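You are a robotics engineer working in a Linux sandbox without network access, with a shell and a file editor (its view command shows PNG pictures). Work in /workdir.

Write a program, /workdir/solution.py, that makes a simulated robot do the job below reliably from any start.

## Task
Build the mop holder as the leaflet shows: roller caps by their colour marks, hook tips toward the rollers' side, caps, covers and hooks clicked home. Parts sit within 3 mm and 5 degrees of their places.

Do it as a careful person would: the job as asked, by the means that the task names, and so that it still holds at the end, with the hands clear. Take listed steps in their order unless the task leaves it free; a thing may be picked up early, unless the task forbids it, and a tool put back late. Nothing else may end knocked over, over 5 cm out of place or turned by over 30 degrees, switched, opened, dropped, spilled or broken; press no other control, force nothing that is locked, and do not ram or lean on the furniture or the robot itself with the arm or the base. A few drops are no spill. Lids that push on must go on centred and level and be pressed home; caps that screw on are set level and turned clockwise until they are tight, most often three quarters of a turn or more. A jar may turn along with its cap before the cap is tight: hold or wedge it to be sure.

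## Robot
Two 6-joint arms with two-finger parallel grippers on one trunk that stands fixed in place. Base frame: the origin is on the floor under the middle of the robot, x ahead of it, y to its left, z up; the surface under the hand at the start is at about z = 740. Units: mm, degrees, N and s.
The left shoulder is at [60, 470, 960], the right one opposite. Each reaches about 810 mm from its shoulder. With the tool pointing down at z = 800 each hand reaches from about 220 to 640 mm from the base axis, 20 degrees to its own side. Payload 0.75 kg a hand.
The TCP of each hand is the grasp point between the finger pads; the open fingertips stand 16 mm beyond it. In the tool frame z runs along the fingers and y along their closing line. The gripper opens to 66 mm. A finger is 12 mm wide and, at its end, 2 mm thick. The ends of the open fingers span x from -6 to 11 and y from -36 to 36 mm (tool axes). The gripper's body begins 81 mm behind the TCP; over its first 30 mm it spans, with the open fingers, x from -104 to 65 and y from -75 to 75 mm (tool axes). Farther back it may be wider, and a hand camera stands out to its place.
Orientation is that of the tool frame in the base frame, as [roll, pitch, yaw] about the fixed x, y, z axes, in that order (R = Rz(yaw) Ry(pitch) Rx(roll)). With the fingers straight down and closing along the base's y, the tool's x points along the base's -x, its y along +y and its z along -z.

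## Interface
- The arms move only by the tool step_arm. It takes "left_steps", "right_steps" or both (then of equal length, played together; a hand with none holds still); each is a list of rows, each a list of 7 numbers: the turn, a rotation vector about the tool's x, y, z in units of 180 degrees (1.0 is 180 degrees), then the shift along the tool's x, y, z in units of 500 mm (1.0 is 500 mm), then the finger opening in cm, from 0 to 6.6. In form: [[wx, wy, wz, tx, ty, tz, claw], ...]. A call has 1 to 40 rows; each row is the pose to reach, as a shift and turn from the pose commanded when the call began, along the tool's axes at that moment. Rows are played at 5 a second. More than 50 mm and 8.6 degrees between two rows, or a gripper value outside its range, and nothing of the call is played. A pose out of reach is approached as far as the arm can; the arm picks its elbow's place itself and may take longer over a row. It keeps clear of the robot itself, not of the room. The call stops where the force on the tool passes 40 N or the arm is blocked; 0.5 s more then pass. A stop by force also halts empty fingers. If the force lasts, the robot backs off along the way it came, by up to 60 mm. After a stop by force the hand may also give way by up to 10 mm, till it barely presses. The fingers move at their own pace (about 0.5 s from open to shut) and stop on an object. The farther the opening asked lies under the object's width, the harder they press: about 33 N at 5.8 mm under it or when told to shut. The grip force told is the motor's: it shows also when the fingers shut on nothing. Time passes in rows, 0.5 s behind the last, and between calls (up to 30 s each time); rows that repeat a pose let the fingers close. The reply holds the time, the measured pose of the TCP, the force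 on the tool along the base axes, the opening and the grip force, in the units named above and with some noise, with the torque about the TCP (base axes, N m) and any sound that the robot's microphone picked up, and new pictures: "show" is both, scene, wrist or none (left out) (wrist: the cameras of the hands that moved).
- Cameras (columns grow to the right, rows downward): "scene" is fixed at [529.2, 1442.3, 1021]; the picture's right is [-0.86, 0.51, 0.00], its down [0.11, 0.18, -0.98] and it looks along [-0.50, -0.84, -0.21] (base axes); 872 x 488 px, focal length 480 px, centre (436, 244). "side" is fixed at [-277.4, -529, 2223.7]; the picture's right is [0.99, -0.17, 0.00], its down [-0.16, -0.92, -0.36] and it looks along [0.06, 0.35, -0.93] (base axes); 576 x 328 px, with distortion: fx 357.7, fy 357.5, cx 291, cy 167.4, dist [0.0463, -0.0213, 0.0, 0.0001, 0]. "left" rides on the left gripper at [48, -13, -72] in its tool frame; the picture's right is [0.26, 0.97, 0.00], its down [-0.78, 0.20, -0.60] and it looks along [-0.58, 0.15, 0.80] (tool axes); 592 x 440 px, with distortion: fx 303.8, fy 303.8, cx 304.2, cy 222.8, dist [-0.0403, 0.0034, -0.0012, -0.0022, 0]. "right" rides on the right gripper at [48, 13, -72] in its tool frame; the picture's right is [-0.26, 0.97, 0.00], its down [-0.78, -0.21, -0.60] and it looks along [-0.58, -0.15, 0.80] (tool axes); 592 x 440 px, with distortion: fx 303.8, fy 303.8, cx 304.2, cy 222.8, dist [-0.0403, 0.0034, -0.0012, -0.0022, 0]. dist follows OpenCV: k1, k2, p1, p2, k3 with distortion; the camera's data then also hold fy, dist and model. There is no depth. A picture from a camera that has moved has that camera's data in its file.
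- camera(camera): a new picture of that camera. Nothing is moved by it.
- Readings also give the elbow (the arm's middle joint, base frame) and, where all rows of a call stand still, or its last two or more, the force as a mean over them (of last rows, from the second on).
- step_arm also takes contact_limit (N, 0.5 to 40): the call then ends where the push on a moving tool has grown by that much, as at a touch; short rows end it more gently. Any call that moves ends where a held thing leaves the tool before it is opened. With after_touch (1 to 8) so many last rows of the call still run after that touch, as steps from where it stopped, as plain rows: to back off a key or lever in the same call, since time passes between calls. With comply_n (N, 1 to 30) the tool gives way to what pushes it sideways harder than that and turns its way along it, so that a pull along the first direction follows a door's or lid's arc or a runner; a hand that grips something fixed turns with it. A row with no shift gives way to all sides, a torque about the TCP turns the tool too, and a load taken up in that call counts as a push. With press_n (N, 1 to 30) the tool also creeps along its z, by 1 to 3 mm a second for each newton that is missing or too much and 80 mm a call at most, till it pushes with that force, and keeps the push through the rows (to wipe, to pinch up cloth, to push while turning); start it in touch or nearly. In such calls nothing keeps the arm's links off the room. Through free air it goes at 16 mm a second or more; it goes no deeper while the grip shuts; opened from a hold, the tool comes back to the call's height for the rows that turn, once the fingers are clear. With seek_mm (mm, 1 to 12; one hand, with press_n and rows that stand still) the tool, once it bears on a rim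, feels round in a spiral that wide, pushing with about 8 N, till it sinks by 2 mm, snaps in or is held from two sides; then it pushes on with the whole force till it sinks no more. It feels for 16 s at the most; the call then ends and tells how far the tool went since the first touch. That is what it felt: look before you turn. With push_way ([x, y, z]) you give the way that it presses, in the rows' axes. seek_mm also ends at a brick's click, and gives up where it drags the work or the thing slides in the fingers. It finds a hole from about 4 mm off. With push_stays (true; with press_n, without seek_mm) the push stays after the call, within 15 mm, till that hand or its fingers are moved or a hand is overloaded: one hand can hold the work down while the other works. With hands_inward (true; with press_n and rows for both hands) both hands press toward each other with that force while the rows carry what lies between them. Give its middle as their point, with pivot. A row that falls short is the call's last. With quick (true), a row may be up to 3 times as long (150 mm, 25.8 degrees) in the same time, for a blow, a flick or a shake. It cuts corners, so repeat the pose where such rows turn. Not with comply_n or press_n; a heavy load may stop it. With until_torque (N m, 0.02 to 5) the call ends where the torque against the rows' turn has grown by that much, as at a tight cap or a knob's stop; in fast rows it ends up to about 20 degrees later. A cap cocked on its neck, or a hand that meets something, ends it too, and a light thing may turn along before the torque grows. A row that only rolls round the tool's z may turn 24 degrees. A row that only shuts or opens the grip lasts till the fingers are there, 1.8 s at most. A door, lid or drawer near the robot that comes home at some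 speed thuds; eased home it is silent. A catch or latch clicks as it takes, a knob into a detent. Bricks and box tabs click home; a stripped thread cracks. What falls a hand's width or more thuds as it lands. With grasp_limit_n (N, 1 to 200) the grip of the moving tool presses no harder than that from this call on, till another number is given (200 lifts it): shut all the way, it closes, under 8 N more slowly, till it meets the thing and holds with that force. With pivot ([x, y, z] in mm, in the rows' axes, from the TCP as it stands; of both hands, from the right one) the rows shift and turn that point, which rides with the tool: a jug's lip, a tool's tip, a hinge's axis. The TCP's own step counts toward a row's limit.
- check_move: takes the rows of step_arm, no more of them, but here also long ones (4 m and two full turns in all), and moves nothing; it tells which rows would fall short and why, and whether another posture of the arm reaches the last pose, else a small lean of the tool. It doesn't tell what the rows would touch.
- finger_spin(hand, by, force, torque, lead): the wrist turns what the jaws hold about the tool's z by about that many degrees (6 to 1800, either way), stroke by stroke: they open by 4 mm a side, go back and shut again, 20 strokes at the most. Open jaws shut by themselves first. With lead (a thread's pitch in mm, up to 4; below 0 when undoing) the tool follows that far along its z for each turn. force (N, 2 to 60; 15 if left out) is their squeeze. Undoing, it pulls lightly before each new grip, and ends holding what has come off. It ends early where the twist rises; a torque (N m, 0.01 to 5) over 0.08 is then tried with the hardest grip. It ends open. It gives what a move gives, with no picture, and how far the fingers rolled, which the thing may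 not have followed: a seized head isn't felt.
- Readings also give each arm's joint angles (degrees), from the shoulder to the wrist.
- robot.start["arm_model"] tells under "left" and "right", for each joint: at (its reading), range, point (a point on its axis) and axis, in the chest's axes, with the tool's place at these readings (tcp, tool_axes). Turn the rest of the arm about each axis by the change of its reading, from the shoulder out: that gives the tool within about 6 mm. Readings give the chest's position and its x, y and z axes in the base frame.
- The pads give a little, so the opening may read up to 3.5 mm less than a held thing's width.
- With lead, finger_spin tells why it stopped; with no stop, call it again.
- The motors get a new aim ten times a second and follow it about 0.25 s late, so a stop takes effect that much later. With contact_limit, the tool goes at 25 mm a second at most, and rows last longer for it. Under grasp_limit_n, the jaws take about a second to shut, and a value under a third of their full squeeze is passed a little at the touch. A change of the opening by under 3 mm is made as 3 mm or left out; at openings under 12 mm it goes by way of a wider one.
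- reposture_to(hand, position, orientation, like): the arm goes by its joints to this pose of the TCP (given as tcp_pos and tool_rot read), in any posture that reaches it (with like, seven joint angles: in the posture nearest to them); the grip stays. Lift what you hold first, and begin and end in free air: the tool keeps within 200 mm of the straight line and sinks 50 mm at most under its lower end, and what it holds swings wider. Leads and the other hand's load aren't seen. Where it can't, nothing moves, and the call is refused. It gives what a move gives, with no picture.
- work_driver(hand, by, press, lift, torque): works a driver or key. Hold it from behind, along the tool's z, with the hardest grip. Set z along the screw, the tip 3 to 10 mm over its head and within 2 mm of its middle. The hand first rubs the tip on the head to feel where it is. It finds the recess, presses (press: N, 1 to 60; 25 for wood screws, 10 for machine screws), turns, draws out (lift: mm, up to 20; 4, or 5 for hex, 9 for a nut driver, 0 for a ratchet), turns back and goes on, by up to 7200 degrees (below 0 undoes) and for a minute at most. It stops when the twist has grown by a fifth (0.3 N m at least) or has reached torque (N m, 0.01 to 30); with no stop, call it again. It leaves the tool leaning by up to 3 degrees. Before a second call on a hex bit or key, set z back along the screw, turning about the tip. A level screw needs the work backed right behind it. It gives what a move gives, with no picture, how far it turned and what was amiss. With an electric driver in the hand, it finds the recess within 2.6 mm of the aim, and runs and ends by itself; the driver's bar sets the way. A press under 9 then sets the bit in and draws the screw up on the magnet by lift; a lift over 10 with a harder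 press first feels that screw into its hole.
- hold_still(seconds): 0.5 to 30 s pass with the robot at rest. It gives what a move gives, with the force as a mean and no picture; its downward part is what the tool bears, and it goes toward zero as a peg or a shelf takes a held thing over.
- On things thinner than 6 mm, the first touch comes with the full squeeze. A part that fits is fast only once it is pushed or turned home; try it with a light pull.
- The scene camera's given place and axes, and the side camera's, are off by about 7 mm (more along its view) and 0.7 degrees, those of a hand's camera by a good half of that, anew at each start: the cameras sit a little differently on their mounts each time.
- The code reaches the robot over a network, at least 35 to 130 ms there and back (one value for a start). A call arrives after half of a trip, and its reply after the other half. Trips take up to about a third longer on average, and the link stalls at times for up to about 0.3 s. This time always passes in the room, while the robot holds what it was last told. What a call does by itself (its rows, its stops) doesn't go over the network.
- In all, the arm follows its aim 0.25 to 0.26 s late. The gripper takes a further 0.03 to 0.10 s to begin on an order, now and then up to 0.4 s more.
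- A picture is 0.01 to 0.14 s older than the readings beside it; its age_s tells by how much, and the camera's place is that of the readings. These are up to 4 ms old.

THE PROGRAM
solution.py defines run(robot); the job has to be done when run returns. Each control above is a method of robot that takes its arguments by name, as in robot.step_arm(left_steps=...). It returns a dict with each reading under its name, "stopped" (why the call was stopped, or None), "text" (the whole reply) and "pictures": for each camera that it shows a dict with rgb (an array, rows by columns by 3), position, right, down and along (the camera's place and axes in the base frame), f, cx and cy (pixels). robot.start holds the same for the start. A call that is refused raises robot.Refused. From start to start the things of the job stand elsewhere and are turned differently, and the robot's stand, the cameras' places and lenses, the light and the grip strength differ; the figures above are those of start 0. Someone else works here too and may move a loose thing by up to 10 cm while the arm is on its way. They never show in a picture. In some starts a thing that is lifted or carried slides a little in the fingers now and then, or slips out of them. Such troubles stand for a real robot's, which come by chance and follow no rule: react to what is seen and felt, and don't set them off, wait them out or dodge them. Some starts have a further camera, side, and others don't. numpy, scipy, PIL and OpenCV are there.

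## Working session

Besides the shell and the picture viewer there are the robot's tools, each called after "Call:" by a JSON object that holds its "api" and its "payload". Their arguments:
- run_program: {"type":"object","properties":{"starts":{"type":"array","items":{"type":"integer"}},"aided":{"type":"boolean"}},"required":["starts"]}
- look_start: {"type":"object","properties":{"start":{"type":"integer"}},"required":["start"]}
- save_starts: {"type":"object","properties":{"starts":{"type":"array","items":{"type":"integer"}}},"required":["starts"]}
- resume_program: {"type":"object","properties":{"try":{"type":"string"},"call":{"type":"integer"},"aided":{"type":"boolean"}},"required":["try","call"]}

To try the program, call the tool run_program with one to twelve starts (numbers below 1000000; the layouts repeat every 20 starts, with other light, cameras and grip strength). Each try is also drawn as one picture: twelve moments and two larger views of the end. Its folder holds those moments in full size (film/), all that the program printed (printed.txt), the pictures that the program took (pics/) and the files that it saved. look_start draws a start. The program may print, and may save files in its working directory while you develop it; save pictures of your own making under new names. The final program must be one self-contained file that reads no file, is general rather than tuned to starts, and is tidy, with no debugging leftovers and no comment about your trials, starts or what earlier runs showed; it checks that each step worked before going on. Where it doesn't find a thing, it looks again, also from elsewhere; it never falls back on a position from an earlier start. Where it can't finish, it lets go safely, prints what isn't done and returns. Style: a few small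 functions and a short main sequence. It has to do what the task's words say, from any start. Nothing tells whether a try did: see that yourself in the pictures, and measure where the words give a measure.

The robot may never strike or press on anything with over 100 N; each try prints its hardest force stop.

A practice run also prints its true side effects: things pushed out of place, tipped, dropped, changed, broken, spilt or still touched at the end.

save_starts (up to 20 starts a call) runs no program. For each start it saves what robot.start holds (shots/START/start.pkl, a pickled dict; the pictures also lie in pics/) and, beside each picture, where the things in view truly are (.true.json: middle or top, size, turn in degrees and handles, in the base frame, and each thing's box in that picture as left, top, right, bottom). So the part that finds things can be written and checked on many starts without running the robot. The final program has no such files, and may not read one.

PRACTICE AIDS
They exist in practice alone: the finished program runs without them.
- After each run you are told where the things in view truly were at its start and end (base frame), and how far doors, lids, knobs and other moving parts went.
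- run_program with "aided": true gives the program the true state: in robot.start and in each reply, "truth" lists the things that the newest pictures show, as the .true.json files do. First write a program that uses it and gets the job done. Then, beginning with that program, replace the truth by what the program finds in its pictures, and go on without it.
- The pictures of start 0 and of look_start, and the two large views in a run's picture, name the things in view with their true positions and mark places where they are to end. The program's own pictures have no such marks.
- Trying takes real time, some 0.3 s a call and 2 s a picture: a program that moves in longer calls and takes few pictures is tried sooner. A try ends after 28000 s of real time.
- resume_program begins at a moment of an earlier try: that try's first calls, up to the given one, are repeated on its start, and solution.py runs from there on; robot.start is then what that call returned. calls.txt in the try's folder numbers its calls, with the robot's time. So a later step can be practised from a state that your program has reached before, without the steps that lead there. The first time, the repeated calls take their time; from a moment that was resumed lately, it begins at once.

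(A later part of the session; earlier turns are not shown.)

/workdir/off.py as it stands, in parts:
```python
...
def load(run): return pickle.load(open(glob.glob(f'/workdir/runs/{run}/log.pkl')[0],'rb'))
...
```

```bash
cd /workdir && grep -n "^ *[0-9]* .*hook \[" runs/019_start3/log.txt | head -3; L=$(grep -n "hook \[" runs/019_start3/log.txt | head -1 | cut -d: -f1); tail -n +$L runs/019_start3/log.txt | cut -c1-170 | grep -v "sees\| plate " | head -230
```

```text
414: 634 hook [-172.5  -28. ] right cost 39.1 from [ 359.8 -464.6  754.3] to [ 469.  -310.   743.1]  lean -30.0 42.0 yaw -16.2 -90.0
427: 656 hook [-172.5  -28. ] right cost 3.1 from [ 469. -310.  740.] to [ 407.9 -247.1  752. ] FINAL lean -10.0 -10.0 yaw 90.0 91.4
457: 697 hook [-57.5 -28. ] right cost 39.1 from [ 410.4 -481.3  754.5] to [ 469.  -310.   743.1]  lean -30.0 42.0 yaw 27.0 -90.0
 634 hook [-172.5  -28. ] right cost 39.1 from [ 359.8 -464.6  754.3] to [ 469.  -310.   743.1]  lean -30.0 42.0 yaw -16.2 -90.0
 641    pick [ 0.9  0.  -0.2] width 21.3 moved [-0.6 -0.6  0.9]
 644    in hand 1 105 0.94 [ 0.6  0.3 -0.1 -0.1  0.6  0.1]
 646       lower [-1.2 -2.1  7.1] 0.0 [-4.1, -1.9, 2.1]
 647       lower [0.7 0.8 2.9] 0.8 [-1.8, -0.4, 2.5]
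 648       lower [0.6 0.5 1.1] 0.4 [-3.0, -2.6, 1.1]
 649       lower [ 0.1  0.3 -0.3] 0.3 [-3.4, -3.0, 2.2]
 650       lower [ 0.5  0.2 -0.4] 1.5 [-0.2, 1.1, 4.1]
 651       lower [ 0.5  0.2 -0.4] 2.8 [-3.5, -2.2, 4.7]
 652       lower [ 0.5  0.2 -0.4] 4.1 [-0.1, -0.2, 6.7]
 652    down -0.4
 656 hook [-172.5  -28. ] right cost 3.1 from [ 469. -310.  740.] to [ 407.9 -247.1  752. ] FINAL lean -10.0 -10.0 yaw 90.0 91.4
 665    pick [0.7 0.  0.1] width 21.5 moved [ 0.  -2.1 -0.3]
 668    in hand 1 42 0.95 [-1.4 -0.2  0.1  0.1 -2.7  0. ]
 670       lower [-0.3 -0.4 12.3] 0.0 [-4.1, -2.0, 0.2]
 671       lower [-0.1 -0.3 11.9] 0.0 [-0.1, -0.2, 0.8]
 672       lower [ 0.6  0.6 11.6] 1.0 [-0.4, -1.3, 1.6]
 673       lower [ 0.3  0.7 11.4] 0.8 [0.6, 1.1, 0.8]
 674       lower [-0.4 -0.7 11.8] 1.2 [-2.2, -1.6, 1.9]
 675       lower [-0.5  0.2 11.2] 0.6 [-0.9, 0.1, 2.0]
 676       lower [ 0.3 -0.2 11.3] 0.7 [-2.3, -1.5, 0.7]
 677       lower [-0.8 -0.1  9.8] 0.5 [-1.6, -1.5, 2.0]
 678       lower [0.1 0.1 9.2] 1.2 [-1.8, -0.5, 6.0]
 679       lower [0.2 0.2 9.2] 2.5 [-2.0, -2.1, 8.4]
 680       lower [0.3 0.2 9.2] 3.8 [-3.9, -1.5, 10.6]
 681       wiggle 0.5 [1.3 0.5 9.3]
 682       wiggle 0.8 [2.1 0.6 9.3]
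 683       wiggle 1 [-0.6  0.8  5.9]
 684       lower [0.7 0.  2.5] 1.0 [-1.6, 1.0, 2.5]
 685       lower [0.4 0.3 1.5] 1.0 [0.2, 1.0, 1.7]
 686       lower [0.3 0.1 0.7] 1.0 [-1.4, -0.8, 4.1]
 687       lower [0.3 0.  0.4] 2.0 [-3.8, -2.8, 5.1]
 688       lower [0.4 0.1 0.4] 3.3 [-3.2, -2.3, 5.1]
 689       lower [0.5 0.1 0.2] 4.4 [-2.8, -1.0, 9.2]
 690       push 6 [ 0.1  0.1 -0.2] [1.2, 0.9, 10.4]
 691    heard snap
 691       push 11 [-0.  -0.1 -1.3] [3.3, 3.0, 17.9]
 697    RESULT hook ok
 697 hook [-57.5 -28. ] right cost 39.1 from [ 410.4 -481.3  754.5] to [ 469.  -310.   743.1]  lean -30.0 42.0 yaw 27.0 -90.0
 703    pick [-0.6  0.2 -0.6] width 21.3 moved [0.5 0.3 0.3]
 706    in hand 1 100 0.93 [ 0.6  0.4  0.1 -0.   0.7  0. ]
 708       lower [0.5 0.2 8.6] 0.7 [-0.1, -0.6, 1.4]
 709       lower [-1.1 -0.3  3.1] 0.2 [-2.2, -1.8, 2.5]
 710       lower [-0.4  0.2  1.8] 0.4 [-3.8, -1.7, 1.8]
 711       lower [-0.5 -0.6 -0. ] 0.0 [-3.5, -2.7, 1.4]
 712       lower [ 0.5 -0.  -0.4] 0.9 [-4.1, -2.7, 4.8]
 713       lower [ 0.7 -0.  -0.4] 2.2 [-3.9, -2.5, 6.1]
 714       lower [ 0.7 -0.  -0.5] 3.4 [0.9, 1.0, 8.9]
 715       lower [ 0.8 -0.  -0.5] 4.7 [-1.3, 0.3, 10.4]
 715    down -0.5
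 719 hook [-57.5 -28. ] right cost 4.1 from [ 469. -310.  740.] to [ 404.7 -135.1  752. ] FINAL lean 0.0 0.0 yaw 90.0 91.2
 725    pick [-0.  -0.4  1.2] width 21.3 moved [-0.6 -0.2  0.6]
 728    in hand 1 67 0.93 [-0.  -0.1  0.3 -0.1 -0.2 -0.1]
 730       lower [-0.6  1.8 12. ] 0.0 [-2.0, -1.9, 1.8]
 731       lower [ 1.5 -0.2 12. ] 0.0 [-0.5, -1.5, 0.0]
 732       lower [-0.7 -0.  11.7] 0.0 [-3.3, -3.2, 0.7]
 733       lower [-0.1 -0.3 11.7] 0.0 [-0.8, -1.2, 2.4]
 734       lower [ 0.2 -0.  11.3] 0.9 [-1.3, -1.6, 1.1]
 735       lower [0.3 0.1 9.7] 0.7 [-1.8, -1.5, 1.6]
 736       lower [0.6 0.2 9.1] 1.0 [-2.0, -1.3, 2.7]
 737       lower [0.7 0.2 9.1] 2.3 [-0.6, -1.3, 5.4]
 738       lower [-1.2 -0.7  5.1] 0.0 [-2.6, -4.8, 0.7]
 739       lower [-0.7 -1.   2.3] 0.6 [-2.4, -1.4, 2.3]
 740       lower [0.5 1.  2.3] 2.9 [-2.9, -2.6, 6.2]
 741       lower [0.7 1.  2.2] 5.1 [-2.4, -0.4, 8.7]
 742       push 6 [ 0.   0.  -0.1] [1.1, 2.2, 14.7]
 743       push 11 [ 0.1 -0.1 -0.2] [2.0, 2.8, 21.0]
 744    heard snap
 744       push 16 [-0.5 -0.5 -1.3] [4.3, 3.6, 26.1]
 750    RESULT hook ok
 750 hook [ 57.5 -28. ] right cost 64.5 from [ 428.1 -373.8  754.1] to [ 469.  -311.   743.1]  lean -29.9 42.0 yaw 26.5 -90.0
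 759    pick [1.4 1.3 1.6] width 21.5 moved [-0.5  1.9  0.3]
 762    in hand 1 104 0.93 [ 0.9  0.4 -0.2 -0.   0.4 -0. ]
 764       lower [-0.8  0.1  9. ] 0.7 [-0.4, -0.6, 1.4]
 765       lower [-1.  -0.6  2.9] 0.0 [-2.4, -2.3, 2.3]
 766       lower [-0.1 -0.1  1.2] 0.0 [-3.4, -3.0, 2.6]
 767       lower [-0.1 -0.1 -0.3] 0.0 [-2.4, -2.5, 2.3]
 768       lower [-0.1 -0.1 -0.7] 0.9 [-3.8, -2.3, 3.3]
 769       lower [ 0.2 -0.1 -0.8] 2.1 [-2.3, 0.0, 6.3]
 770       lower [ 0.3  0.1 -0.8] 3.4 [-1.9, -0.1, 8.6]
 771       lower [ 0.5  0.1 -0.9] 4.6 [-3.7, -0.4, 9.9]
 771    down -0.9
 775 hook [ 57.5 -28. ] right cost 7.3 from [ 469. -311.  740.] to [402.7 -18.5 752. ] FINAL lean 15.0 15.0 yaw 90.0 91.4
 781    pick [ 0.1 -0.7  1.1] width 21.3 moved [-0.8 -4.   0.4]
 784    in hand 1 85 0.96 [-1.1  0.3  0.7  0.   0.1  0.1]
 787       lower [-0.4 -1.1  9.7] 0.0 [-2.9, -3.6, 1.6]
 788       lower [0.2 0.3 9.9] 1.4 [-4.4, -5.7, 4.0]
 789       lower [ 1.2  0.9 10. ] 2.8 [0.4, -0.1, 5.3]
 790       lower [ 0.2 -0.1  8.6] 1.0 [-3.2, -3.8, 1.0]
 791       lower [ 0.1 -0.4  6.9] 0.6 [-0.3, -0.5, 2.0]
 792       lower [0.1 0.4 5.4] 0.6 [-0.1, -0.9, 1.8]
 793       lower [0.1 0.6 2.5] 0.8 [0.8, 0.3, 1.8]
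 794       lower [0.2 0.5 2.2] 3.0 [-3.9, -4.5, 6.6]
 795       lower [0.4 0.9 2.2] 5.3 [-1.2, -2.3, 7.5]
 796       push 6 [-0.  -0.1 -0.2] [3.4, 4.6, 14.8]
 797       push 11 [-0.  -0.6 -0.1] [1.3, 2.5, 18.5]
 798       push 16 [-0.4 -0.9 -0.2] [1.9, 2.3, 22.7]
 799       push 20 [-0.9 -1.  -0.2] [-0.9, 0.9, 23.9]
 810       lower [-0.1  1.   5.2] 0.7 [-0.4, 1.3, 3.6]
 811       lower [0.4 1.1 5.4] 0.9 [-0.8, -0.1, 1.5]
 812       lower [-0.9 -0.4  4.9] 0.4 [-2.0, -0.8, 4.1]
 813       lower [-0.  -0.3  5. ] 0.5 [-1.7, -0.1, 3.8]
 814       lower [ 0.3 -0.   5. ] 1.8 [-3.3, -2.4, 5.8]
 815       lower [0.4 0.2 4.9] 3.0 [-4.1, -4.5, 5.0]
 816       lower [0.3 0.2 5.1] 3.2 [-1.6, -0.9, 5.2]
 817       lower [0.2 0.3 5. ] 4.4 [-2.3, -1.5, 7.0]
 817    PRESS HOME right 5.0
 818       push 10 [-1.5 -0.  -1.2] [-0.6, 0.9, 17.0]
 819       push 16 [-1.5 -0.1 -1.3] [4.0, 8.0, 25.4]
 820       push 21 [-1.5 -0.2 -1.3] [4.1, 8.9, 30.8]
 821       push 25 [-1.6 -0.3 -1.3] [3.5, 8.8, 35.3]
 822       push 28 [-1.7 -0.5 -1.3] [0.4, 2.4, 33.3]
 823 STOPPED right stopped in row 4 (right hand): the force on the tool passed its limit at 44 N (the readings are from after the stop); the commanded pose is now the mea
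 834       lower [ 0.4 -0.7  5.3] 0.8 [-2.0, -2.9, 3.9]
 835       lower [-0.3  1.   5.6] 1.1 [-3.3, -6.6, 2.9]
 836       lower [0.2 1.2 5.7] 2.5 [-1.0, 1.7, 3.4]
 837       lower [-0.   1.1  5.5] 3.6 [-0.8, -0.8, 3.7]
 837    PRESS HOME right 5.5
 838       push 10 [-1.5 -0.4 -1.8] [-0.2, 0.1, 14.3]
 839       push 16 [-1.5 -0.4 -1.9] [-1.4, 0.6, 23.6]
 840       push 21 [-1.5 -0.3 -1.9] [2.0, 5.7, 33.2]
 841       push 25 [-1.5 -0.3 -1.9] [1.7, 4.3, 32.6]
 842       push 28 [-1.6 -0.3 -1.9] [3.2, 7.3, 36.5]
 843 STOPPED right stopped in row 2 (right hand): the force on the tool passed its limit at 42 N (the readings are from after the stop); the commanded pose is now the mea
 854       lower [0.5 1.  5.5] 0.9 [-1.6, -0.3, 3.2]
 855       lower [-0.4  0.8  4.9] 0.4 [-1.4, -0.2, 4.0]
 856       lower [-1.  -0.9  5. ] 0.5 [-3.3, -6.5, 2.5]
 857       lower [1.7 0.9 5.9] 1.3 [-0.6, 0.4, 2.2]
 858       lower [1.1 0.8 5.2] 1.0 [0.4, 1.6, 3.9]
 859       lower [0.7 0.3 4.7] 0.6 [1.4, 1.8, 5.5]
 860       lower [-0.5 -0.3  4.7] 0.6 [1.9, 4.3, 5.2]
 861       lower [-0.5 -0.2  4.7] 0.6 [2.0, 5.1, 6.7]
 862       lower [ 0.3 -0.   4.9] 2.0 [1.0, 2.2, 6.5]
 863       lower [-0.2  0.2  4.5] 3.0 [-2.1, -4.0, 6.7]
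 864       lower [0.2 0.1 4.7] 4.5 [-4.1, -3.7, 6.9]
 864    PRESS HOME right 4.7
 865       push 10 [-0.6 -0.3 -0.7] [2.2, 5.1, 16.7]
 866       push 16 [-0.6 -0.4 -0.8] [-0.4, 3.6, 22.4]
 867       push 21 [-0.6 -0.4 -0.9] [4.6, 11.3, 29.5]
 868       push 25 [-0.6 -0.4 -1. ] [3.1, 6.2, 36.1]
 869       push 28 [-0.7 -0.6 -0.8] [3.2, 4.8, 35.2]
 870 STOPPED right stopped in row 5 (right hand): the force on the tool passed its limit at 40 N (the readings are from after the stop); the commanded pose is now the mea
 876 no move for hook
 886 no move for hook
 888 hook [172.5 -28. ] right cost 45.0 from [ 369.2 -393.4  754.6] to [294.    0.  744.4]  lean 42.0 -22.0 yaw -96.5 150.0
 890    not there
 890 no move for hook
 898 no move for hook
 901 hook [172.5 -28. ] right cost 45.0 from [ 369.3 -393.3  754.5] to [294.    0.  744.4]  lean 42.0 -22.0 yaw -96.4 150.0
 903    not there
 903 no move for hook
 911 no move for hook
 914 hook [172.5 -28. ] right cost 45.0 from [ 368.7 -393.3  754.6] to [294.    0.  744.4]  lean 42.0 -22.0 yaw -97.3 150.0
 916    not there
 916 no move for hook
 924 no move for hook
 927 hook [172.5 -28. ] right cost 45.0 from [ 369.1 -393.5  754.6] to [294.    0.  744.4]  lean 42.0 -22.0 yaw -97.2 150.0
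 929    not there
 929 no move for hook
 937 no move for hook
 940 hook [172.5 -28. ] right cost 45.0 from [ 369.2 -393.4  754.6] to [294.    0.  744.4]  lean 42.0 -22.0 yaw -96.3 150.0
 942    not there
 942 no move for hook
 950 no move for hook
 953 hook [172.5 -28. ] right cost 45.0 from [ 369.5 -393.5  754.5] to [294.    0.  744.4]  lean 42.0 -22.0 yaw -96.0 150.0
 955    not there
 955 no move for hook
 963 no move for hook
 966 hook [172.5 -28. ] right cost 45.0 from [ 369.  -393.5  754.7] to [294.    0.  744.4]  lean 42.0 -22.0 yaw -97.2 150.0
 968    not there
 968 no move for hook
 976 no move for hook
 979 hook [172.5 -28. ] right cost 45.0 from [ 369.3 -393.4  754.7] to [294.    0.  744.4]  lean 42.0 -22.0 yaw -96.5 150.0
 981    not there
 981 no move for hook
 989 no move for hook
 992 hook [172.5 -28. ] right cost 45.0 from [ 369.2 -393.6  754.7] to [294.    0.  744.4]  lean 42.0 -22.0 yaw -96.4 150.0
 994    not there
 994 no move for hook
1002 no move for hook
1005 hook [172.5 -28. ] right cost 45.0 from [ 369.1 -393.3  754.6] to [294.    0.  744.4]  lean 42.0 -22.0 yaw -96.7 150.0
1007    not there
1007 no move for hook
1015 no move for hook
1018 hook [172.5 -28. ] right cost 45.0 from [ 369.3 -393.8  754.5] to [294.    0.  744.4]  lean 42.0 -22.0 yaw -96.1 150.0
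1020    not there
1020 no move for hook
1028 no move for hook
1031 hook [172.5 -28. ] right cost 45.0 from [ 369.3 -393.3  754.8] to [294.    0.  744.4]  lean 42.0 -22.0 yaw -96.8 150.0
1033    not there
```

```bash
cd /workdir && for r in 1 2; do echo "=== $r"; L=$(grep -n "hook \[" runs/019_start$r/log.txt | head -1 | cut -d: -f1); tail -n +$L runs/019_start$r/log.txt | cut -c1-150 | grep -v "sees\| plate \|lower\|no move" | head -120; done
```

```text
=== 1
 631 hook [-172.5  -28. ] right cost 26.5 from [ 340.5 -367.   744.4] to [292.   0. 740.]  lean -0.0 0.0 yaw 82.5 120.0
 639    pick [ 0.1 -0.9 -0.8] width 21.4 moved [-1.3 -0.6  0.2]
 642    in hand 1 79 0.98 [-0.7  0.3  0.5 -0.1 -0.4  0.3]
 646    down 12.6
 650 hook [-172.5  -28. ] left cost 2.0 from [292.4   2.8 740.4] to [350.8 197.5 752. ] FINAL lean -0.0 0.0 yaw -60.3 -89.6
 660    pick [-0.2  0.3  0.5] width 21.4 moved [ 0.9 -0.6 -0. ]
 663    in hand 1 61 0.75 [ 0.7 -0.2 -0.6 -0.3  0.6  0.2]
 663    in hand 5 63 0.76 [ 1.2 -0.3 -1.5 -0.1  0.2  0. ]
 676       push 6 [ 0.2 -0.1 -0.2] [2.8, -3.0, 15.1]
 677    heard snap
 677       push 11 [-0.5  0.2 -1.1] [4.2, -4.8, 14.2]
 683    RESULT hook ok
 683 hook [-57.5 -28. ] right cost 18.1 from [ 335.2 -286.2  743.7] to [351.2  84.2 752. ] FINAL lean 25.0 25.0 yaw 98.1 90.4
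 691    pick [ 0.  -0.6  1.1] width 21.4 moved [-1.   1.   0.9]
 694    in hand 1 109 0.95 [-0.9  0.   0.3 -0.3 -0.5  0.3]
 706       push 6 [-0.2 -0.5 -0. ] [0.8, 1.7, 9.9]
 707       push 11 [-0.2 -0.5 -0.2] [4.9, 6.6, 18.5]
 708    heard snap
 708       push 16 [-0.2 -0.9 -1. ] [6.5, 9.2, 23.8]
 714    RESULT hook ok
 714 hook [ 57.5 -28. ] right cost 5.3 from [ 403.9 -281.5  745.2] to [353.  -32.3 752. ] FINAL lean -10.0 -10.0 yaw -2.5 -89.7
 722    pick [ 0.4  0.8 -0.1] width 21.4 moved [ 2.2 -1.  -1.5]
 725    in hand 1 33 0.58 [ 0.6 -0.1 -0.1 -0.1 -0.1 -0.1]
 725    in hand 5 48 0.96 [-2.9 -0.1  0.8 -0.  -4.5  0.1]
 730       wiggle 0.5 [ 0.6 -0.2 15.9]
 731       wiggle 0.8 [-0.7 -0.3 16.6]
 732       wiggle 1 [ 0.4  0.4 16.5]
 733       wiggle 1.2 [-1.  -0.6 15.4]
 738    BLOCKED
 741    in hand 1 47 0.96 [ 0.  -0.   0.  -0.1  0.   0. ]
 753       wiggle 0.5 [1.4 1.5 9.3]
 754       wiggle 0.8 [1.4 1.9 9.5]
 755       wiggle 1 [0.7 0.6 9.1]
 756       wiggle 1.2 [-1.7  2.4  9.4]
 756    BLOCKED
 759    in hand 1 48 0.92 [ 0.   0.   0.1 -0.  -0.1  0.1]
 770       wiggle 0.5 [1.  0.7 9.4]
 771       wiggle 0.8 [2.3 2.9 9.2]
 772       wiggle 1 [1.7 3.2 9.4]
 773       wiggle 1.2 [0.8 2.9 9.6]
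 773    BLOCKED
 777    in hand 1 48 0.91 [ 1.4  0.1 -0.1 -0.2  2.2  0. ]
 781    down 12.3
 785 hook [ 57.5 -28. ] right cost 4.8 from [ 431.5 -319.8  744.5] to [358.1 -31.6 752. ] FINAL lean -10.1 -10.0 yaw 30.8 -88.9
 791    pick [-0.1  0.2 -0.3] width 21.4 moved [ 0.3 -0.1 -1.2]
 794    in hand 1 33 0.59 [ 0.4 -0.2 -0.3 -0.   0.3 -0.1]
 794    in hand 5 46 0.96 [-3.2 -0.1 -0.  -0.  -5.1 -0. ]
 799       wiggle 0.5 [-0.6  0.1 17.4]
 800       wiggle 0.8 [-0.1 -0.2 17.2]
 801       wiggle 1 [ 0.4 -0.4 16.8]
 807       wiggle 1.2 [ 1.1 -0.1  9.1]
 807    BLOCKED
 810    in hand 1 44 0.96 [ 0.1 -0.   0.  -0.1  0.   0. ]
 818       wiggle 0.5 [0.6 2.1 9.8]
 819       wiggle 0.8 [0.3 3.8 9.9]
 820       wiggle 1 [1.2 3.3 9.7]
 821       wiggle 1.2 [-0.7  3.6  9.7]
 821    BLOCKED
 824    in hand 1 46 0.96 [-0.  -0.   0.1 -0.  -0.1 -0. ]
 838       wiggle 0.5 [-0.2 -0.8  9.9]
 839       wiggle 0.8 [-0.9 -1.   9.6]
 840       wiggle 1 [-0.5  0.2 10. ]
 841       wiggle 1.2 [-1.4 -0.5  9.7]
 841    BLOCKED
 845    in hand 1 48 0.94 [ 1.4  0.1 -0.1 -0.2  2.2  0.1]
 849    down 13.4
 853 hook [ 57.5 -28. ] right cost 4.8 from [ 420.4 -318.8  744. ] to [361.3 -28.7 752. ] FINAL lean -10.0 -10.0 yaw 31.3 -88.3
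 860    pick [0.2 0.1 0.4] width 21.4 moved [ 0.1  0.1 -0.6]
 863    in hand 1 33 0.58 [ 0.  -0.2 -0.3 -0.3  0.4 -0. ]
 863    in hand 5 45 0.96 [-3.7  0.   0.5 -0.  -4.3  0.1]
 868       wiggle 0.5 [ 1.4  1.  16.6]
 869       wiggle 0.8 [ 1.8  1.  16.1]
 870       wiggle 1 [ 0.5 -0.9 15.3]
 876       wiggle 1.2 [3.8 4.5 8.9]
 876    BLOCKED
 879    in hand 1 46 0.96 [ 0.1 -0.   0.1 -0.1  0.1  0. ]
 893       wiggle 0.5 [0.8 0.7 9.3]
 894       wiggle 0.8 [1.1 2.6 9.4]
 895       wiggle 1 [0.7 2.9 9.4]
 896       wiggle 1.2 [0.7 1.7 9.5]
 896    BLOCKED
 899    in hand 1 45 0.96 [ 0.  -0.1  0.  -0.1 -0.1  0. ]
 909       wiggle 0.5 [1.9 2.5 9.2]
 910       wiggle 0.8 [1.9 2.6 9.2]
 911       wiggle 1 [0.9 3.3 9.2]
 912       wiggle 1.2 [1.2 2.9 9.2]
 912    BLOCKED
 916    in hand 1 49 0.92 [ 1.4 -0.  -0.2 -0.2  2.3  0. ]
 926    down -1.1
 930 hook [ 57.5 -28. ] right cost 5.0 from [ 420.3 -317.   743.8] to [364.8 -25.9 752. ] FINAL lean -4.9 -5.0 yaw 31.6 -88.0
 938    pick [ 0.9 -0.3 -0.1] width 21.4 moved [ 1.   0.6 -0.7]
 941    in hand 1 69 0.81 [ 1.1  0.1 -0.5 -0.2  1.9 -0.1]
 953       wiggle 0.5 [0.  1.2 4.1]
 956       push 6 [-0.3 -0.6 -2.5] [1.3, 1.1, 8.1]
 976    PRESS HOME right 3.2
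 977       push 10 [-0.6 -0.  -0.9] [0.0, 1.5, 15.7]
 978       push 16 [-0.5 -0.  -0.9] [1.7, 4.3, 26.6]
 979       push 21 [-0.6 -0.3 -0.9] [5.4, 8.4, 31.3]
 980       push 25 [-0.6 -0.4 -0.8] [1.5, 1.9, 33.3]
 981       push 28 [-0.6 -0.5 -0.8] [4.7, 6.7, 38.4]
 982 STOPPED right stopped in row 2 (right hand): the force on the tool passed its limit at 43 N (the readings are from after the stop); the commanded
1002    PRESS HOME right 3.1
1003       push 10 [-0.2 -0.  -1. ] [0.6, 3.6, 16.6]
1004       push 16 [-0.2 -0.2 -0.9] [1.2, 2.1, 25.2]
1005       push 21 [-0.2 -0.4 -0.9] [2.5, 6.3, 30.2]
1006       push 25 [-0.2 -0.5 -0.8] [3.6, 7.4, 36.0]
1007 STOPPED right stopped in row 3 (right hand): the force on the tool passed its limit at 41 N (the readings are from after the stop); the commanded
1029    PRESS HOME right 1.8
1030       push 10 [-0.1  0.2 -0.2] [3.5, 5.1, 18.4]
1031       push 16 [-0.1  0.1 -0.2] [4.1, 5.5, 26.7]
1032       push 21 [ 0.   0.  -0.1] [3.4, 4.7, 31.3]
1033       push 25 [ 0.  -0.  -0.1] [5.0, 7.3, 37.3]
1034 STOPPED right stopped in row 4 (right hand): the force on the tool passed its limit at 42 N (the readings are from after the stop); the commanded
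1040 hook [172.5 -28. ] right cost 39.7 from [ 426.  -373.   754.4] to [ 430.  -330.   747.1]  lean -30.0 42.0 yaw 17.2 90.0
1048    pick [1.6 1.1 1.6] width 21.4 moved [ 0.3 -0.6  0.6]
1051    in hand 1 122 0.99 [ 0.2  0.  -0.2 -0.1  0.6  0.2]
1058    down 0.5
1062 hook [172.5 -28. ] right cost 2.8 from [ 430. -330.  744.] to [ 374.  -138.3  752. ] FINAL lean -10.0 -10.0 yaw 90.0 92.5
1069    pick [ 0.4 -0.1  0.8] width 21.4 moved [ 0.7  3.6 -0.7]
1072    in hand 1 37 0.62 [ 1.2 -0.  -0.1 -0.  -0.8  0. ]
=== 2
 655 hook [-172.5  -28. ] right cost 40.0 from [ 317.6 -406.9  754.4] to [294.    0.  744.4]  lean -30.0 34.0 yaw 23.6 120.0
 661    pick [-0.1 -0.3  0.2] width 21.4 moved [-1.1  2.8 -0. ]
 664    in hand 1 122 0.98 [ 0.7  0.3 -0.6 -0.2  1.   0.3]
 670    down 2.1
 674 hook [-172.5  -28. ] right cost 37.0 from [294.    0.  744.4] to [294.    0.  744.4]  lean -22.0 -22.0 yaw -60.0 -60.0
 677    not there
 677 hook [-172.5  -28. ] left cost 1.5 from [292.4   6.6 740.7] to [344.4 122.  752. ] FINAL lean 0.1 0.0 yaw -60.1 -90.1
 688    pick [ 0.5 -0.2 -0.3] width 21.4 moved [ 1.8  0.8 -1. ]
 691    in hand 1 62 0.76 [ 0.6 -0.4 -0.3 -0.2  0.5 -0. ]
 691    in hand 5 65 0.78 [ 0.9 -0.4 -0.9 -0.1  0.1 -0.1]
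 697       wiggle 0.5 [-0.1  0.4 14.8]
 698       wiggle 0.8 [-0.1  0.5 14.3]
 703       wiggle 1 [0.3 0.9 1.2]
 707       push 6 [ 0.3  0.1 -0.2] [1.5, -2.3, 15.8]
 708       push 11 [ 0.3  0.3 -0.3] [1.3, -3.0, 19.1]
 709       push 16 [ 0.3  0.4 -0.4] [0.4, -0.8, 25.7]
 710    heard snap
 710       push 20 [ 0.5  0.8 -1.4] [3.3, -4.4, 28.0]
 716    RESULT hook ok
 716 hook [-57.5 -28. ] right cost 40.3 from [ 386.3 -379.7  754.4] to [294.    0.  744.4]  lean -30.0 34.0 yaw -77.7 120.0
 723    pick [ 0.9 -0.   0.9] width 21.4 moved [ 2.3  2.3 -0.4]
 726    in hand 1 122 1.00 [ 0.4  0.3 -1.  -0.1  0.   0. ]
 733    down 1.4
 737 hook [-57.5 -28. ] right cost 37.2 from [294.    0.  744.4] to [294.    0.  744.4]  lean -22.0 -22.0 yaw -60.0 -60.0
 740    not there
 740 hook [-57.5 -28. ] left cost 2.5 from [298.6  -6.4 740.5] to [345.4   7.6 752. ] FINAL lean 10.0 10.0 yaw -72.3 -90.6
 752    pick [ 0.  -0.9 -0.2] width 21.4 moved [1.3 1.1 0.6]
 755    in hand 1 92 0.94 [ 0.4 -0.4  0.4 -0.2 -1.  -0. ]
 771       push 6 [ 0.1 -0.1 -0.3] [2.3, -1.8, 13.3]
 772       push 11 [-0.2  0.  -0.4] [4.7, -5.1, 18.3]
 773       push 16 [-0.4  0.1 -0.5] [0.5, -1.7, 19.6]
 774    heard snap
 774       push 20 [-0.3  0.4 -1.6] [6.1, -9.3, 27.5]
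 780    RESULT hook ok
 780 hook [ 57.5 -28. ] right cost 51.3 from [ 407.7 -442.3  755.4] to [ 450.  -307.   743.1]  lean -30.1 42.0 yaw -145.8 90.0
 791    pick [-0.1  0.7 -0.5] width 21.4 moved [ 1.7 -1.3 -0.3]
 795    in hand 1 119 0.99 [-0.6  0.3 -0.6  0.1 -0.4 -0.3]
 802    down 1.8
 806 hook [ 57.5 -28. ] right cost 7.6 from [ 450. -307.  740.] to [ 344.3 -107.8  752. ] FINAL lean -10.0 -10.0 yaw 90.0 89.4
 813    pick [-0.6 -0.5  0.8] width 21.2 moved [-0.2 -3.3  0. ]
 816    in hand 1 31 0.56 [ 0.7 -0.   0.3  0.  -1.1  0. ]
 816    in hand 5 41 0.91 [-4.8  0.1  7.9  0.1 -1.5 -0.1]
 830       push 6 [ 0.  -0.  -0.1] [2.8, 3.0, 14.0]
 831       push 11 [-0.   0.  -0.2] [-1.1, -1.9, 17.6]
 832       push 16 [ 0.  -0.5 -0.7] [4.2, 4.6, 23.2]
 833       push 20 [ 0.  -0.7 -1. ] [1.2, 1.6, 23.9]
 848    PRESS HOME right 1.5
 849       push 10 [ 0.1  0.3 -1.3] [-0.6, 1.2, 13.8]
 850       push 16 [ 0.2  0.2 -1.5] [2.0, 3.4, 25.8]
 851       push 21 [ 0.2  0.2 -1.6] [4.5, 5.9, 31.3]
 852       push 25 [ 0.1  0.1 -1.6] [3.5, 4.6, 34.1]
 853       push 28 [ 0.1 -0.  -1.7] [4.3, 6.9, 39.3]
 854 STOPPED right stopped in row 3 (right hand): the force on the tool passed its limit at 42 N (the readings are from after the stop); the commanded
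 877    PRESS HOME right 0.8
 878       push 10 [-0.2 -0.  -0.3] [1.0, 2.9, 17.8]
 879       push 16 [-0.2 -0.  -0.3] [4.3, 6.7, 26.2]
 880       push 21 [-0.2 -0.1 -0.4] [5.2, 8.2, 32.4]
 881       push 25 [-0.3 -0.2 -0.5] [5.8, 8.5, 34.8]
 882 STOPPED right stopped in row 3 (right hand): the force on the tool passed its limit at 41 N (the readings are from after the stop); the commanded
 898    PRESS HOME right 1.0
 899       push 10 [-0.4  0.1 -0.6] [0.4, 0.6, 14.2]
 900       push 16 [-0.4 -0.1 -0.7] [2.6, 4.8, 22.1]
 901       push 21 [-0.4 -0.2 -0.8] [4.6, 5.2, 30.2]
 902       push 25 [-0.4 -0.3 -0.9] [4.2, 6.8, 33.0]
 903       push 28 [-0.5 -0.3 -0.9] [5.7, 7.3, 38.4]
 904 STOPPED right stopped in row 3 (right hand): the force on the tool passed its limit at 40 N (the readings are from after the stop); the commanded
 910 hook [172.5 -28. ] right cost 155.7 from [ 368.6 -440.3  755.9] to [ 457.  -307.   750.5]  lean -10.2 -10.2 yaw 32.7 -177.3
 915    pick [ 0.4 -0.8  0.7] width 21.2 moved [-2.5 -0.7 -0.8]
 918    in hand 1 128 0.96 [ 0.4 -0.2  0.8 -0.   0.5  0.2]
 926    down -0.4
 930 hook [172.5 -28. ] right cost 41.5 from [ 457.6 -307.2  750.3] to [ 457.  -307.   744.4]  lean -22.0 42.0 yaw 3.3 90.0
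 939    pick [-0.9  0.1 -0.9] width 21.2 moved [-0.1  0.9  0.2]
 942    in hand 1 104 0.98 [-0.1 -0.1 -0.1 -0.1  1.   0.2]
 948    down 2.1
 952 hook [172.5 -28. ] right cost 34.6 from [ 457.  -307.   744.4] to [ 471.  -271.   743.1]  lean -22.0 -30.0 yaw -90.0 -90.0
 955    not there
 955 hook [172.5 -28. ] right cost 2.5 from [ 454.9 -312.2  740.2] to [ 349.8 -222.8  752. ] FINAL lean -10.0 -10.0 yaw 87.8 90.0
 964    pick [-0.2 -0.6  1.1] width 21.4 moved [ 0.5 -0.9 -0.9]
 967    in hand 1 42 0.79 [-1.  -0.   0.3 -0.1 -4.6  0.2]
 967    in hand 5 42 0.89 [-4.   0.1  7.3  0.  -1.8  0.1]
 984       push 6 [ 0.2  0.1 -0. ] [1.7, 3.2, 16.1]
 985       push 11 [ 0.2  0.1 -0.1] [2.9, 3.3, 18.3]
 986       push 16 [ 0.2  0.  -0.2] [3.6, 3.3, 23.3]
 987       push 20 [ 0.1 -0.1 -0.3] [2.3, 2.7, 24.2]
1011    PRESS HOME right -6.3
1012       push 10 [-6.4 -4.2 -9. ] [2.6, 2.4, 5.2]
1039    PRESS HOME right -6.3
1040       push 10 [-4.4 -2.9 -7.1] [2.0, 2.3, 2.7]
1061    PRESS HOME right -6.5
1062       push 10 [-6.4 -4.8 -7.9] [-0.8, 0.5, 1.1]
1070 cover [-205.   12.] right cost 20.8 from [ 456.3 -404.8  743. ] to [294.   0. 740.]  lean 5.0 5.0 yaw 15.0 60.0
1076    pick [ 0.5 -0.4  0. ] width 27.0 moved [-0.1 -1.7  1.2]
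1079    in hand 1 48 0.81 [-0.1  0.2  0.7 -0.   2.3  0. ]
1083    down 13.1
1087 cover [-205.   12.] left cost 0.1 from [291.5  13.6 739.5] to [388.2 148.  752. ] FINAL lean 0.0 0.0 yaw -60.0 -45.1
1096    pick [-0.  -0.5  0. ] width 26.8 moved [-0.4  2.   0.6]
1099    in hand 1 56 0.88 [-0.2 -0.3 -0.7 -0.1 -2.1  0. ]
1102    in hand 1 58 0.92 [-1.   0.2  0.6  0.2  2.5  0. ]
1104    in hand 1 56 0.92 [0.1 0.  0.1 0.1 0.7 0. ]
1106    in hand 1 59 0.97 [-0.  -0.1  0.   0.   0.2  0. ]
1119       wiggle 0.5 [-0.4  0.3  8. ]
1120       wiggle 0.8 [0.1 0.4 7.9]
1121       wiggle 1 [-0.   1.4  7.7]
1122       wiggle 1.2 [0.1 1.5 7.6]
1122    BLOCKED
1125    in hand 1 57 0.93 [-0.4 -0.   0.7  0.   2.8  0. ]
1130       wiggle 0.5 [ 0.5  1.7 12.8]
1136       wiggle 0.8 [3.2 1.1 2.6]
1140       push 6 [0. 0. 0.] [1.9, -1.8, 14.9]
1141       push 11 [ 0.   0.1 -0.1] [1.3, -1.2, 17.2]
1142       push 16 [ 0.   0.2 -0.2] [5.7, -3.8, 25.2]
1143       push 20 [-0.2  0.3 -0.8] [5.1, -3.4, 26.3]
1159    PRESS HOME left 5.8
1160       push 10 [ 0.6 -0.2 -0. ] [3.7, -4.8, 17.6]
1161       push 16 [ 0.6 -0.1 -0. ] [4.8, -5.3, 25.4]
1162       push 21 [ 0.6  0.  -0.1] [3.6, -4.2, 30.9]
1163       push 25 [ 0.4  0.4 -0.2] [4.9, -4.7, 35.8]
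1164       push 28 [ 0.2  0.6 -0.2] [4.5, -3.6, 39.0]
1165 STOPPED left stopped in row 3 (left hand): the force on the tool passed its limit at 44 N (the readings are from after the stop); the commanded p
1187    PRESS HOME left -0.9
```

```bash
cd /workdir && python3 off.py 019_start3 784 800-810 876-890 && grep -n "sees" runs/019_start3/log.txt | tail -60 | head -14 | cut -c1-200
```

```text
598: 905    sees 
599: 907    sees 
600: 909    sees 
601: 911    sees 
603: 914    sees ho_(369,-385)78/96 co(513,-424)89/84
605: 916    sees st(372,-371)0/0?
608: 918    sees 
609: 920    sees 
610: 922    sees 
611: 924    sees 
613: 927    sees ho_(370,-385)76/96 co(514,-424)87/84
615: 929    sees st(371,-368)0/0?
618: 931    sees 
619: 933    sees 
```

View /workdir/v/a.png

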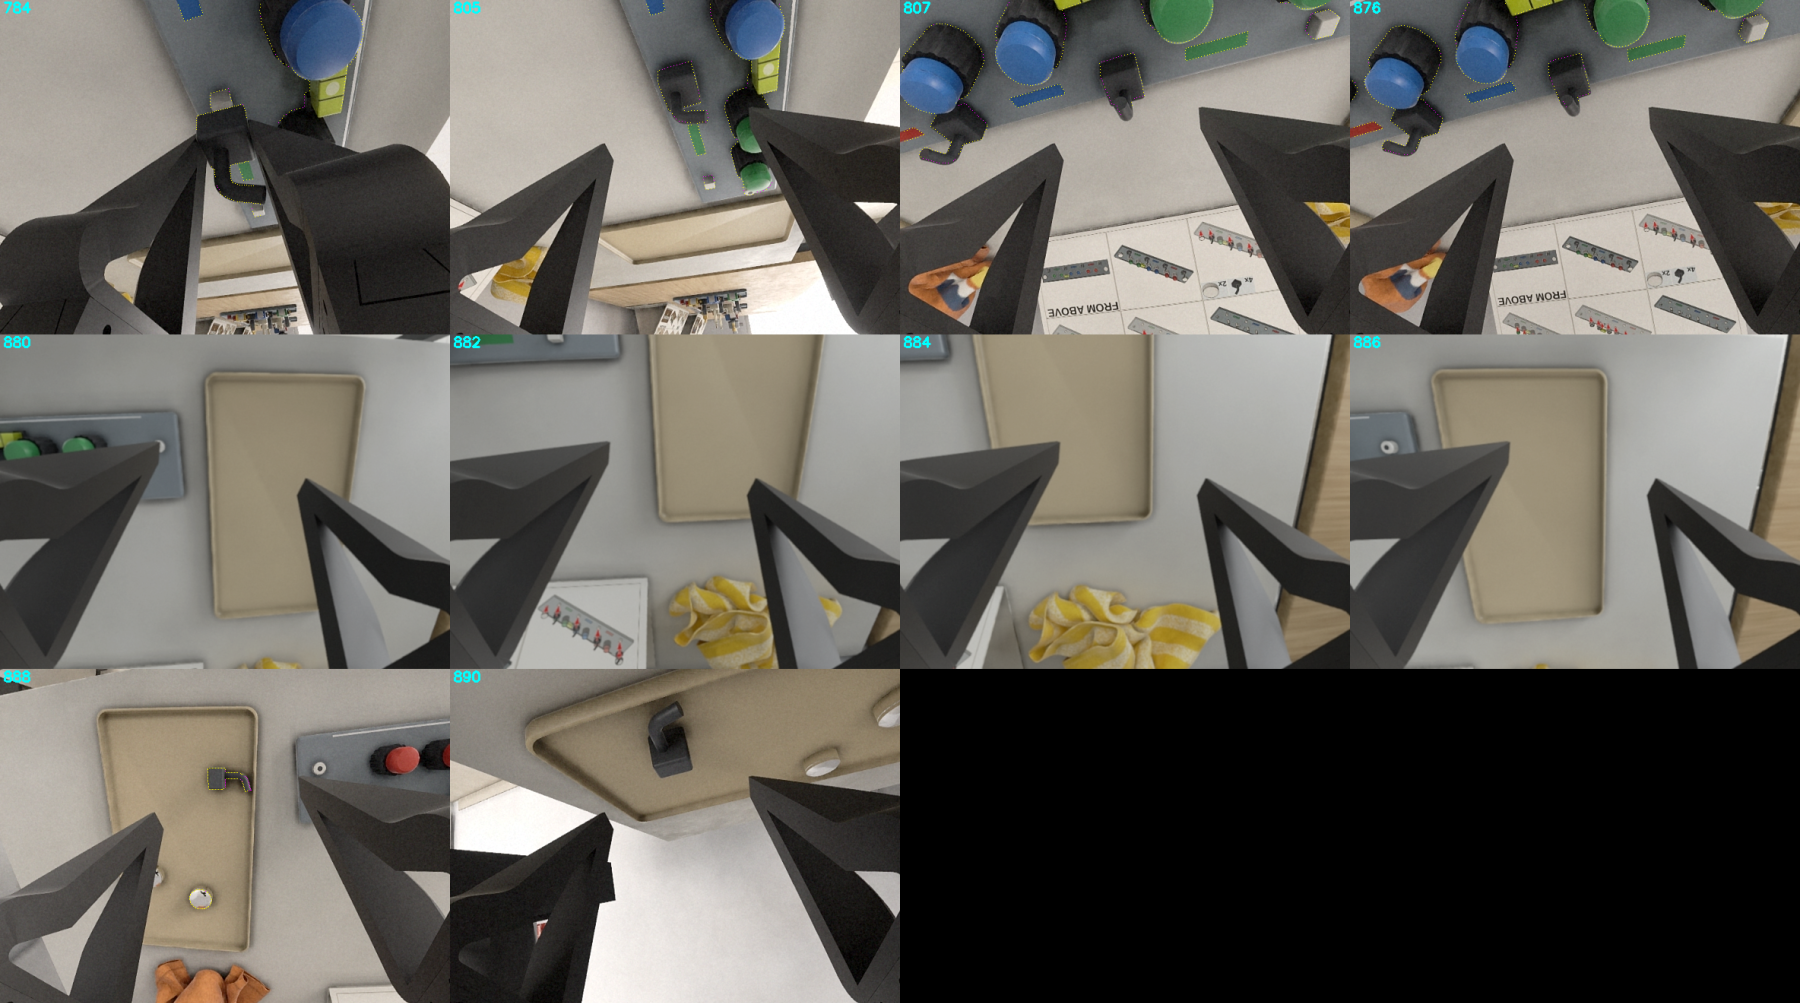

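```bash
cd /workdir && cat > /tmp/heard.py <<'E'
import pickle,sys
for r in sys.argv[1:]:
    L=pickle.load(open(f'/workdir/runs/{r}/log.pkl','rb'))[0]
    print(r,[(i+1,n[:4],x.get('heard')) for i,(n,kw,x) in enumerate(L) if x.get('heard')])
    print('   text-only',[(i+1,n) for i,(n,kw,x) in enumerate(L) if not x.get('heard') and ('heard' in x.get('text','') or 'click' in x.get('text',''))])
E
python3 /tmp/heard.py 019_start{3,1,2,11,7,0}; for r in 3 1 2 11 7; do echo == $r; grep "PRESS HOME\|heard\|RESULT" runs/019_start$r/log.txt | grep -v "roller\|level" | cut -c1-40 | tr -s ' ' | tr '\n' ';'; echo; done
```

```text
019_start3 [(423, 'step', 'snap'), (489, 'step', 'snap'), (532, 'step', 'snap'), (563, 'step', 'snap'), (591, 'step', 'snap'), (628, 'step', 'snap'), (691, 'step', 'snap'), (744, 'step', 'snap')]
   text-only []
019_start1 [(411, 'step', 'snap'), (441, 'step', 'snap'), (478, 'step', 'snap'), (511, 'step', 'snap'), (563, 'step', 'snap'), (625, 'step', 'snap'), (677, 'step', 'snap'), (708, 'step', 'snap'), (1232, 'step', 'thud'), (1261, 'step', 'snap')]
   text-only []
019_start2 [(427, 'step', 'snap'), (459, 'step', 'snap'), (490, 'step', 'snap'), (539, 'step', 'snap'), (595, 'step', 'snap'), (649, 'step', 'snap'), (710, 'step', 'snap'), (774, 'step', 'snap'), (1189, 'step', 'snap'), (1224, 'step', 'snap')]
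   text-only []
019_start11 [(370, 'step', 'snap'), (407, 'step', 'snap'), (441, 'step', 'snap'), (486, 'step', 'snap'), (522, 'step', 'snap'), (580, 'step', 'snap'), (649, 'step', 'snap'), (712, 'step', 'snap'), (808, 'step', 'snap')]
   text-only []
019_start7 [(395, 'step', 'snap'), (431, 'step', 'snap'), (466, 'step', 'snap'), (497, 'step', 'snap'), (540, 'step', 'snap'), (593, 'step', 'snap')]
   text-only []
019_start0 []
   text-only []
== 3
 423 heard snap; 429 RESULT red ok; 489 heard snap; 495 RESULT red ok; 532 heard snap; 538 RESULT blue ok; 563 heard snap; 569 RESULT blue ok; 591 heard snap; 597 RESULT green ok; 628 heard snap; 634 RESULT green ok; 691 heard snap; 697 RESULT hook ok; 744 heard snap; 750 RESULT hook ok; 817 PRESS HOME right 5.0; 837 PRESS HOME right 5.5; 864 PRESS HOME right 4.7;
== 1
 408 PRESS HOME left 0.5; 411 heard snap; 416 RESULT red ok; 441 heard snap; 447 RESULT red ok; 478 heard snap; 484 RESULT blue ok; 511 heard snap; 517 RESULT blue ok; 563 heard snap; 569 RESULT green ok; 625 heard snap; 631 RESULT green ok; 677 heard snap; 683 RESULT hook ok; 708 heard snap; 714 RESULT hook ok; 976 PRESS HOME right 3.2;1002 PRESS HOME right 3.1;1029 PRESS HOME right 1.8;1110 PRESS HOME right -6.4;1144 PRESS HOME right -6.4;1178 PRESS HOME right -7.4;1232 heard thud;1261 heard snap;1267 RESULT cover ok;
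== 2
 427 heard snap; 433 RESULT red ok; 459 heard snap; 465 RESULT red ok; 490 heard snap; 496 RESULT blue ok; 539 heard snap; 545 RESULT blue ok; 595 heard snap; 601 RESULT green ok; 649 heard snap; 655 RESULT green ok; 710 heard snap; 716 RESULT hook ok; 774 heard snap; 780 RESULT hook ok; 848 PRESS HOME right 1.5; 877 PRESS HOME right 0.8; 898 PRESS HOME right 1.0;1011 PRESS HOME right -6.3;1039 PRESS HOME right -6.3;1061 PRESS HOME right -6.5;1159 PRESS HOME left 5.8;1187 PRESS HOME left -0.9;1189 heard snap;1194 RESULT cover ok;1224 heard snap;1230 RESULT cover ok;
== 11
 370 heard snap; 376 RESULT red ok; 407 heard snap; 413 RESULT red ok; 441 heard snap; 447 RESULT blue ok; 486 heard snap; 492 RESULT blue ok; 522 heard snap; 528 RESULT green ok; 580 heard snap; 586 RESULT green ok; 649 heard snap; 655 RESULT hook ok; 712 heard snap; 718 RESULT hook ok; 808 heard snap; 814 RESULT hook ok;
== 7
 395 heard snap; 401 RESULT red ok; 431 heard snap; 437 RESULT red ok; 466 heard snap; 472 RESULT blue ok; 497 heard snap; 503 RESULT blue ok; 540 heard snap; 546 RESULT green ok; 593 heard snap; 599 RESULT green ok; 708 PRESS HOME left -6.4; 728 PRESS HOME left -6.0; 753 PRESS HOME left -7.2;
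```

```bash
cd /workdir && python3 off.py 019_start1 z 725 794 863 941 960-970 1040 1072 019_start2 816 835-840 967 990-1000 && cp v/a.png v/b.png; L=$(grep -n "hook \[" runs/019_start7/log.txt | head -1 | cut -d: -f1); tail -n +$L runs/019_start7/log.txt | cut -c1-150 | grep -v "sees\| plate \|no move\|lower" | head -70
```

```text
 599 hook [-172.5  -28. ] right cost 42.8 from [ 429.2 -338.4  754.7] to [347.    0.  744.4]  lean -30.0 34.0 yaw 143.2 0.0
 605    pick [ 0.3  0.6 -0.1] width 21.4 moved [ 1.8 -1.   1.4]
 609    in hand 1 121 0.98 [ 0.5  0.  -0.4  0.1  0.2 -0.1]
 617    down 0.4
 621 hook [-172.5  -28. ] right cost 48.5 from [ 503.3 -334.8  754.8] to [347.  -42.  744.4]  lean 42.0 -22.0 yaw -17.7 -60.0
 624    not there
 624 hook [-172.5  -28. ] right cost 160.2 from [ 462.  -388.2  754.6] to [ 430.  -330.   754.5]  lean -10.0 -10.0 yaw 0.1 150.1
 632    pick [ 0.6 -0.6  1.1] width 21.3 moved [-1.  -0.5  1.8]
 635    in hand 1 122 0.93 [-0.4 -0.1  0.1 -0.1  0.9  0.4]
 642    down 1.9
 646 hook [-172.5  -28. ] right cost 45.5 from [ 429.9 -329.8  756.2] to [347.  -42.  744.4]  lean 41.9 -22.0 yaw 149.7 -60.0
 648    not there
 648 hook [-172.5  -28. ] right cost 171.6 from [334.5  -1.2 749.1] to [ 430.  -330.   757.1]  lean 10.0 10.0 yaw -1.4 -1.4
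 650    not there
 650 hook [-172.5  -28. ] left cost 5.7 from [341.6  -1.2 740.9] to [389.1 204.2 752. ] FINAL lean -9.9 -10.0 yaw 179.5 -88.9
 660    pick [ 0.4 -0.9  0. ] width 21.4 moved [ 0.4 -1.4 -0.9]
 663    in hand 1 32 0.56 [-0.2 -0.1 -0.  -0.   0.3 -0. ]
 663    in hand 5 46 0.94 [-6.2 -0.   9.  -0.1 -0.1  0.1]
 680       push 6 [0. 0. 0.] [3.9, -3.7, 14.7]
 681       push 11 [0.  0.1 0. ] [-1.2, 1.5, 17.6]
 682       push 16 [0.1 0.2 0. ] [0.4, -1.4, 24.2]
 683       push 20 [0.1 0.3 0. ] [1.6, -1.7, 27.7]
 708    PRESS HOME left -6.4
 709       push 10 [-4.8  3.8 -8.9] [1.0, -2.0, 9.3]
 728    PRESS HOME left -6.0
 729       push 10 [-5.1  3.4 -7.8] [3.4, -3.1, 11.1]
 753    PRESS HOME left -7.2
 754       push 10 [-3.8  3.2 -7.7] [0.8, -1.5, 9.3]
 759 hook [-57.5 -28. ] right cost 176.8 from [ 396.5 -396.4  754.8] to [ 430.  -330.   754.5]  lean -10.0 -10.0 yaw 5.0 155.0
 769    pick [ 0.2 -0.1  1.3] width 21.3 moved [0.4 1.9 0.8]
 772    in hand 1 128 0.95 [ 0.4  0.2 -0.1 -0.1  0.9 -0.2]
 776    down 12.7
 793 hook [-57.5 -28. ] right cost 43.7 from [ 510.9 -331.3  754.6] to [347.    0.  744.4]  lean 42.0 -22.0 yaw -31.2 -60.0
 795    not there
 808 hook [-57.5 -28. ] right cost 43.7 from [ 510.9 -331.6  754.5] to [347.    0.  744.4]  lean 42.0 -22.0 yaw -31.3 -60.0
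 810    not there
 823 hook [-57.5 -28. ] right cost 43.7 from [ 510.8 -331.8  754.5] to [347.    0.  744.4]  lean 42.0 -22.0 yaw -31.3 -60.0
 825    not there
 838 hook [-57.5 -28. ] right cost 43.7 from [ 510.8 -331.5  754.5] to [347.    0.  744.4]  lean 42.0 -22.0 yaw -31.3 -60.0
 840    not there
 853 hook [-57.5 -28. ] right cost 43.7 from [ 510.5 -331.4  754.4] to [347.    0.  744.4]  lean 42.0 -22.0 yaw -31.2 -60.0
 855    not there
 868 hook [-57.5 -28. ] right cost 43.7 from [ 510.7 -331.4  754.5] to [347.    0.  744.4]  lean 42.0 -22.0 yaw -30.9 -60.0
 870    not there
 883 hook [-57.5 -28. ] right cost 43.7 from [ 511.2 -331.6  754.3] to [347.    0.  744.4]  lean 42.0 -22.0 yaw -31.4 -60.0
 885    not there
 898 hook [-57.5 -28. ] right cost 43.7 from [ 510.9 -331.4  754.7] to [347.    0.  744.4]  lean 42.0 -22.0 yaw -30.8 -60.0
 900    not there
 913 hook [-57.5 -28. ] right cost 43.7 from [ 510.8 -331.4  754.8] to [347.    0.  744.4]  lean 42.0 -22.0 yaw -30.8 -60.0
 915    not there
 928 hook [-57.5 -28. ] right cost 43.7 from [ 510.8 -331.4  754.6] to [347.    0.  744.4]  lean 42.0 -22.0 yaw -31.1 -60.0
 930    not there
 943 hook [-57.5 -28. ] right cost 43.7 from [ 510.6 -331.4  754.7] to [347.    0.  744.4]  lean 42.0 -22.0 yaw -31.0 -60.0
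 945    not there
```

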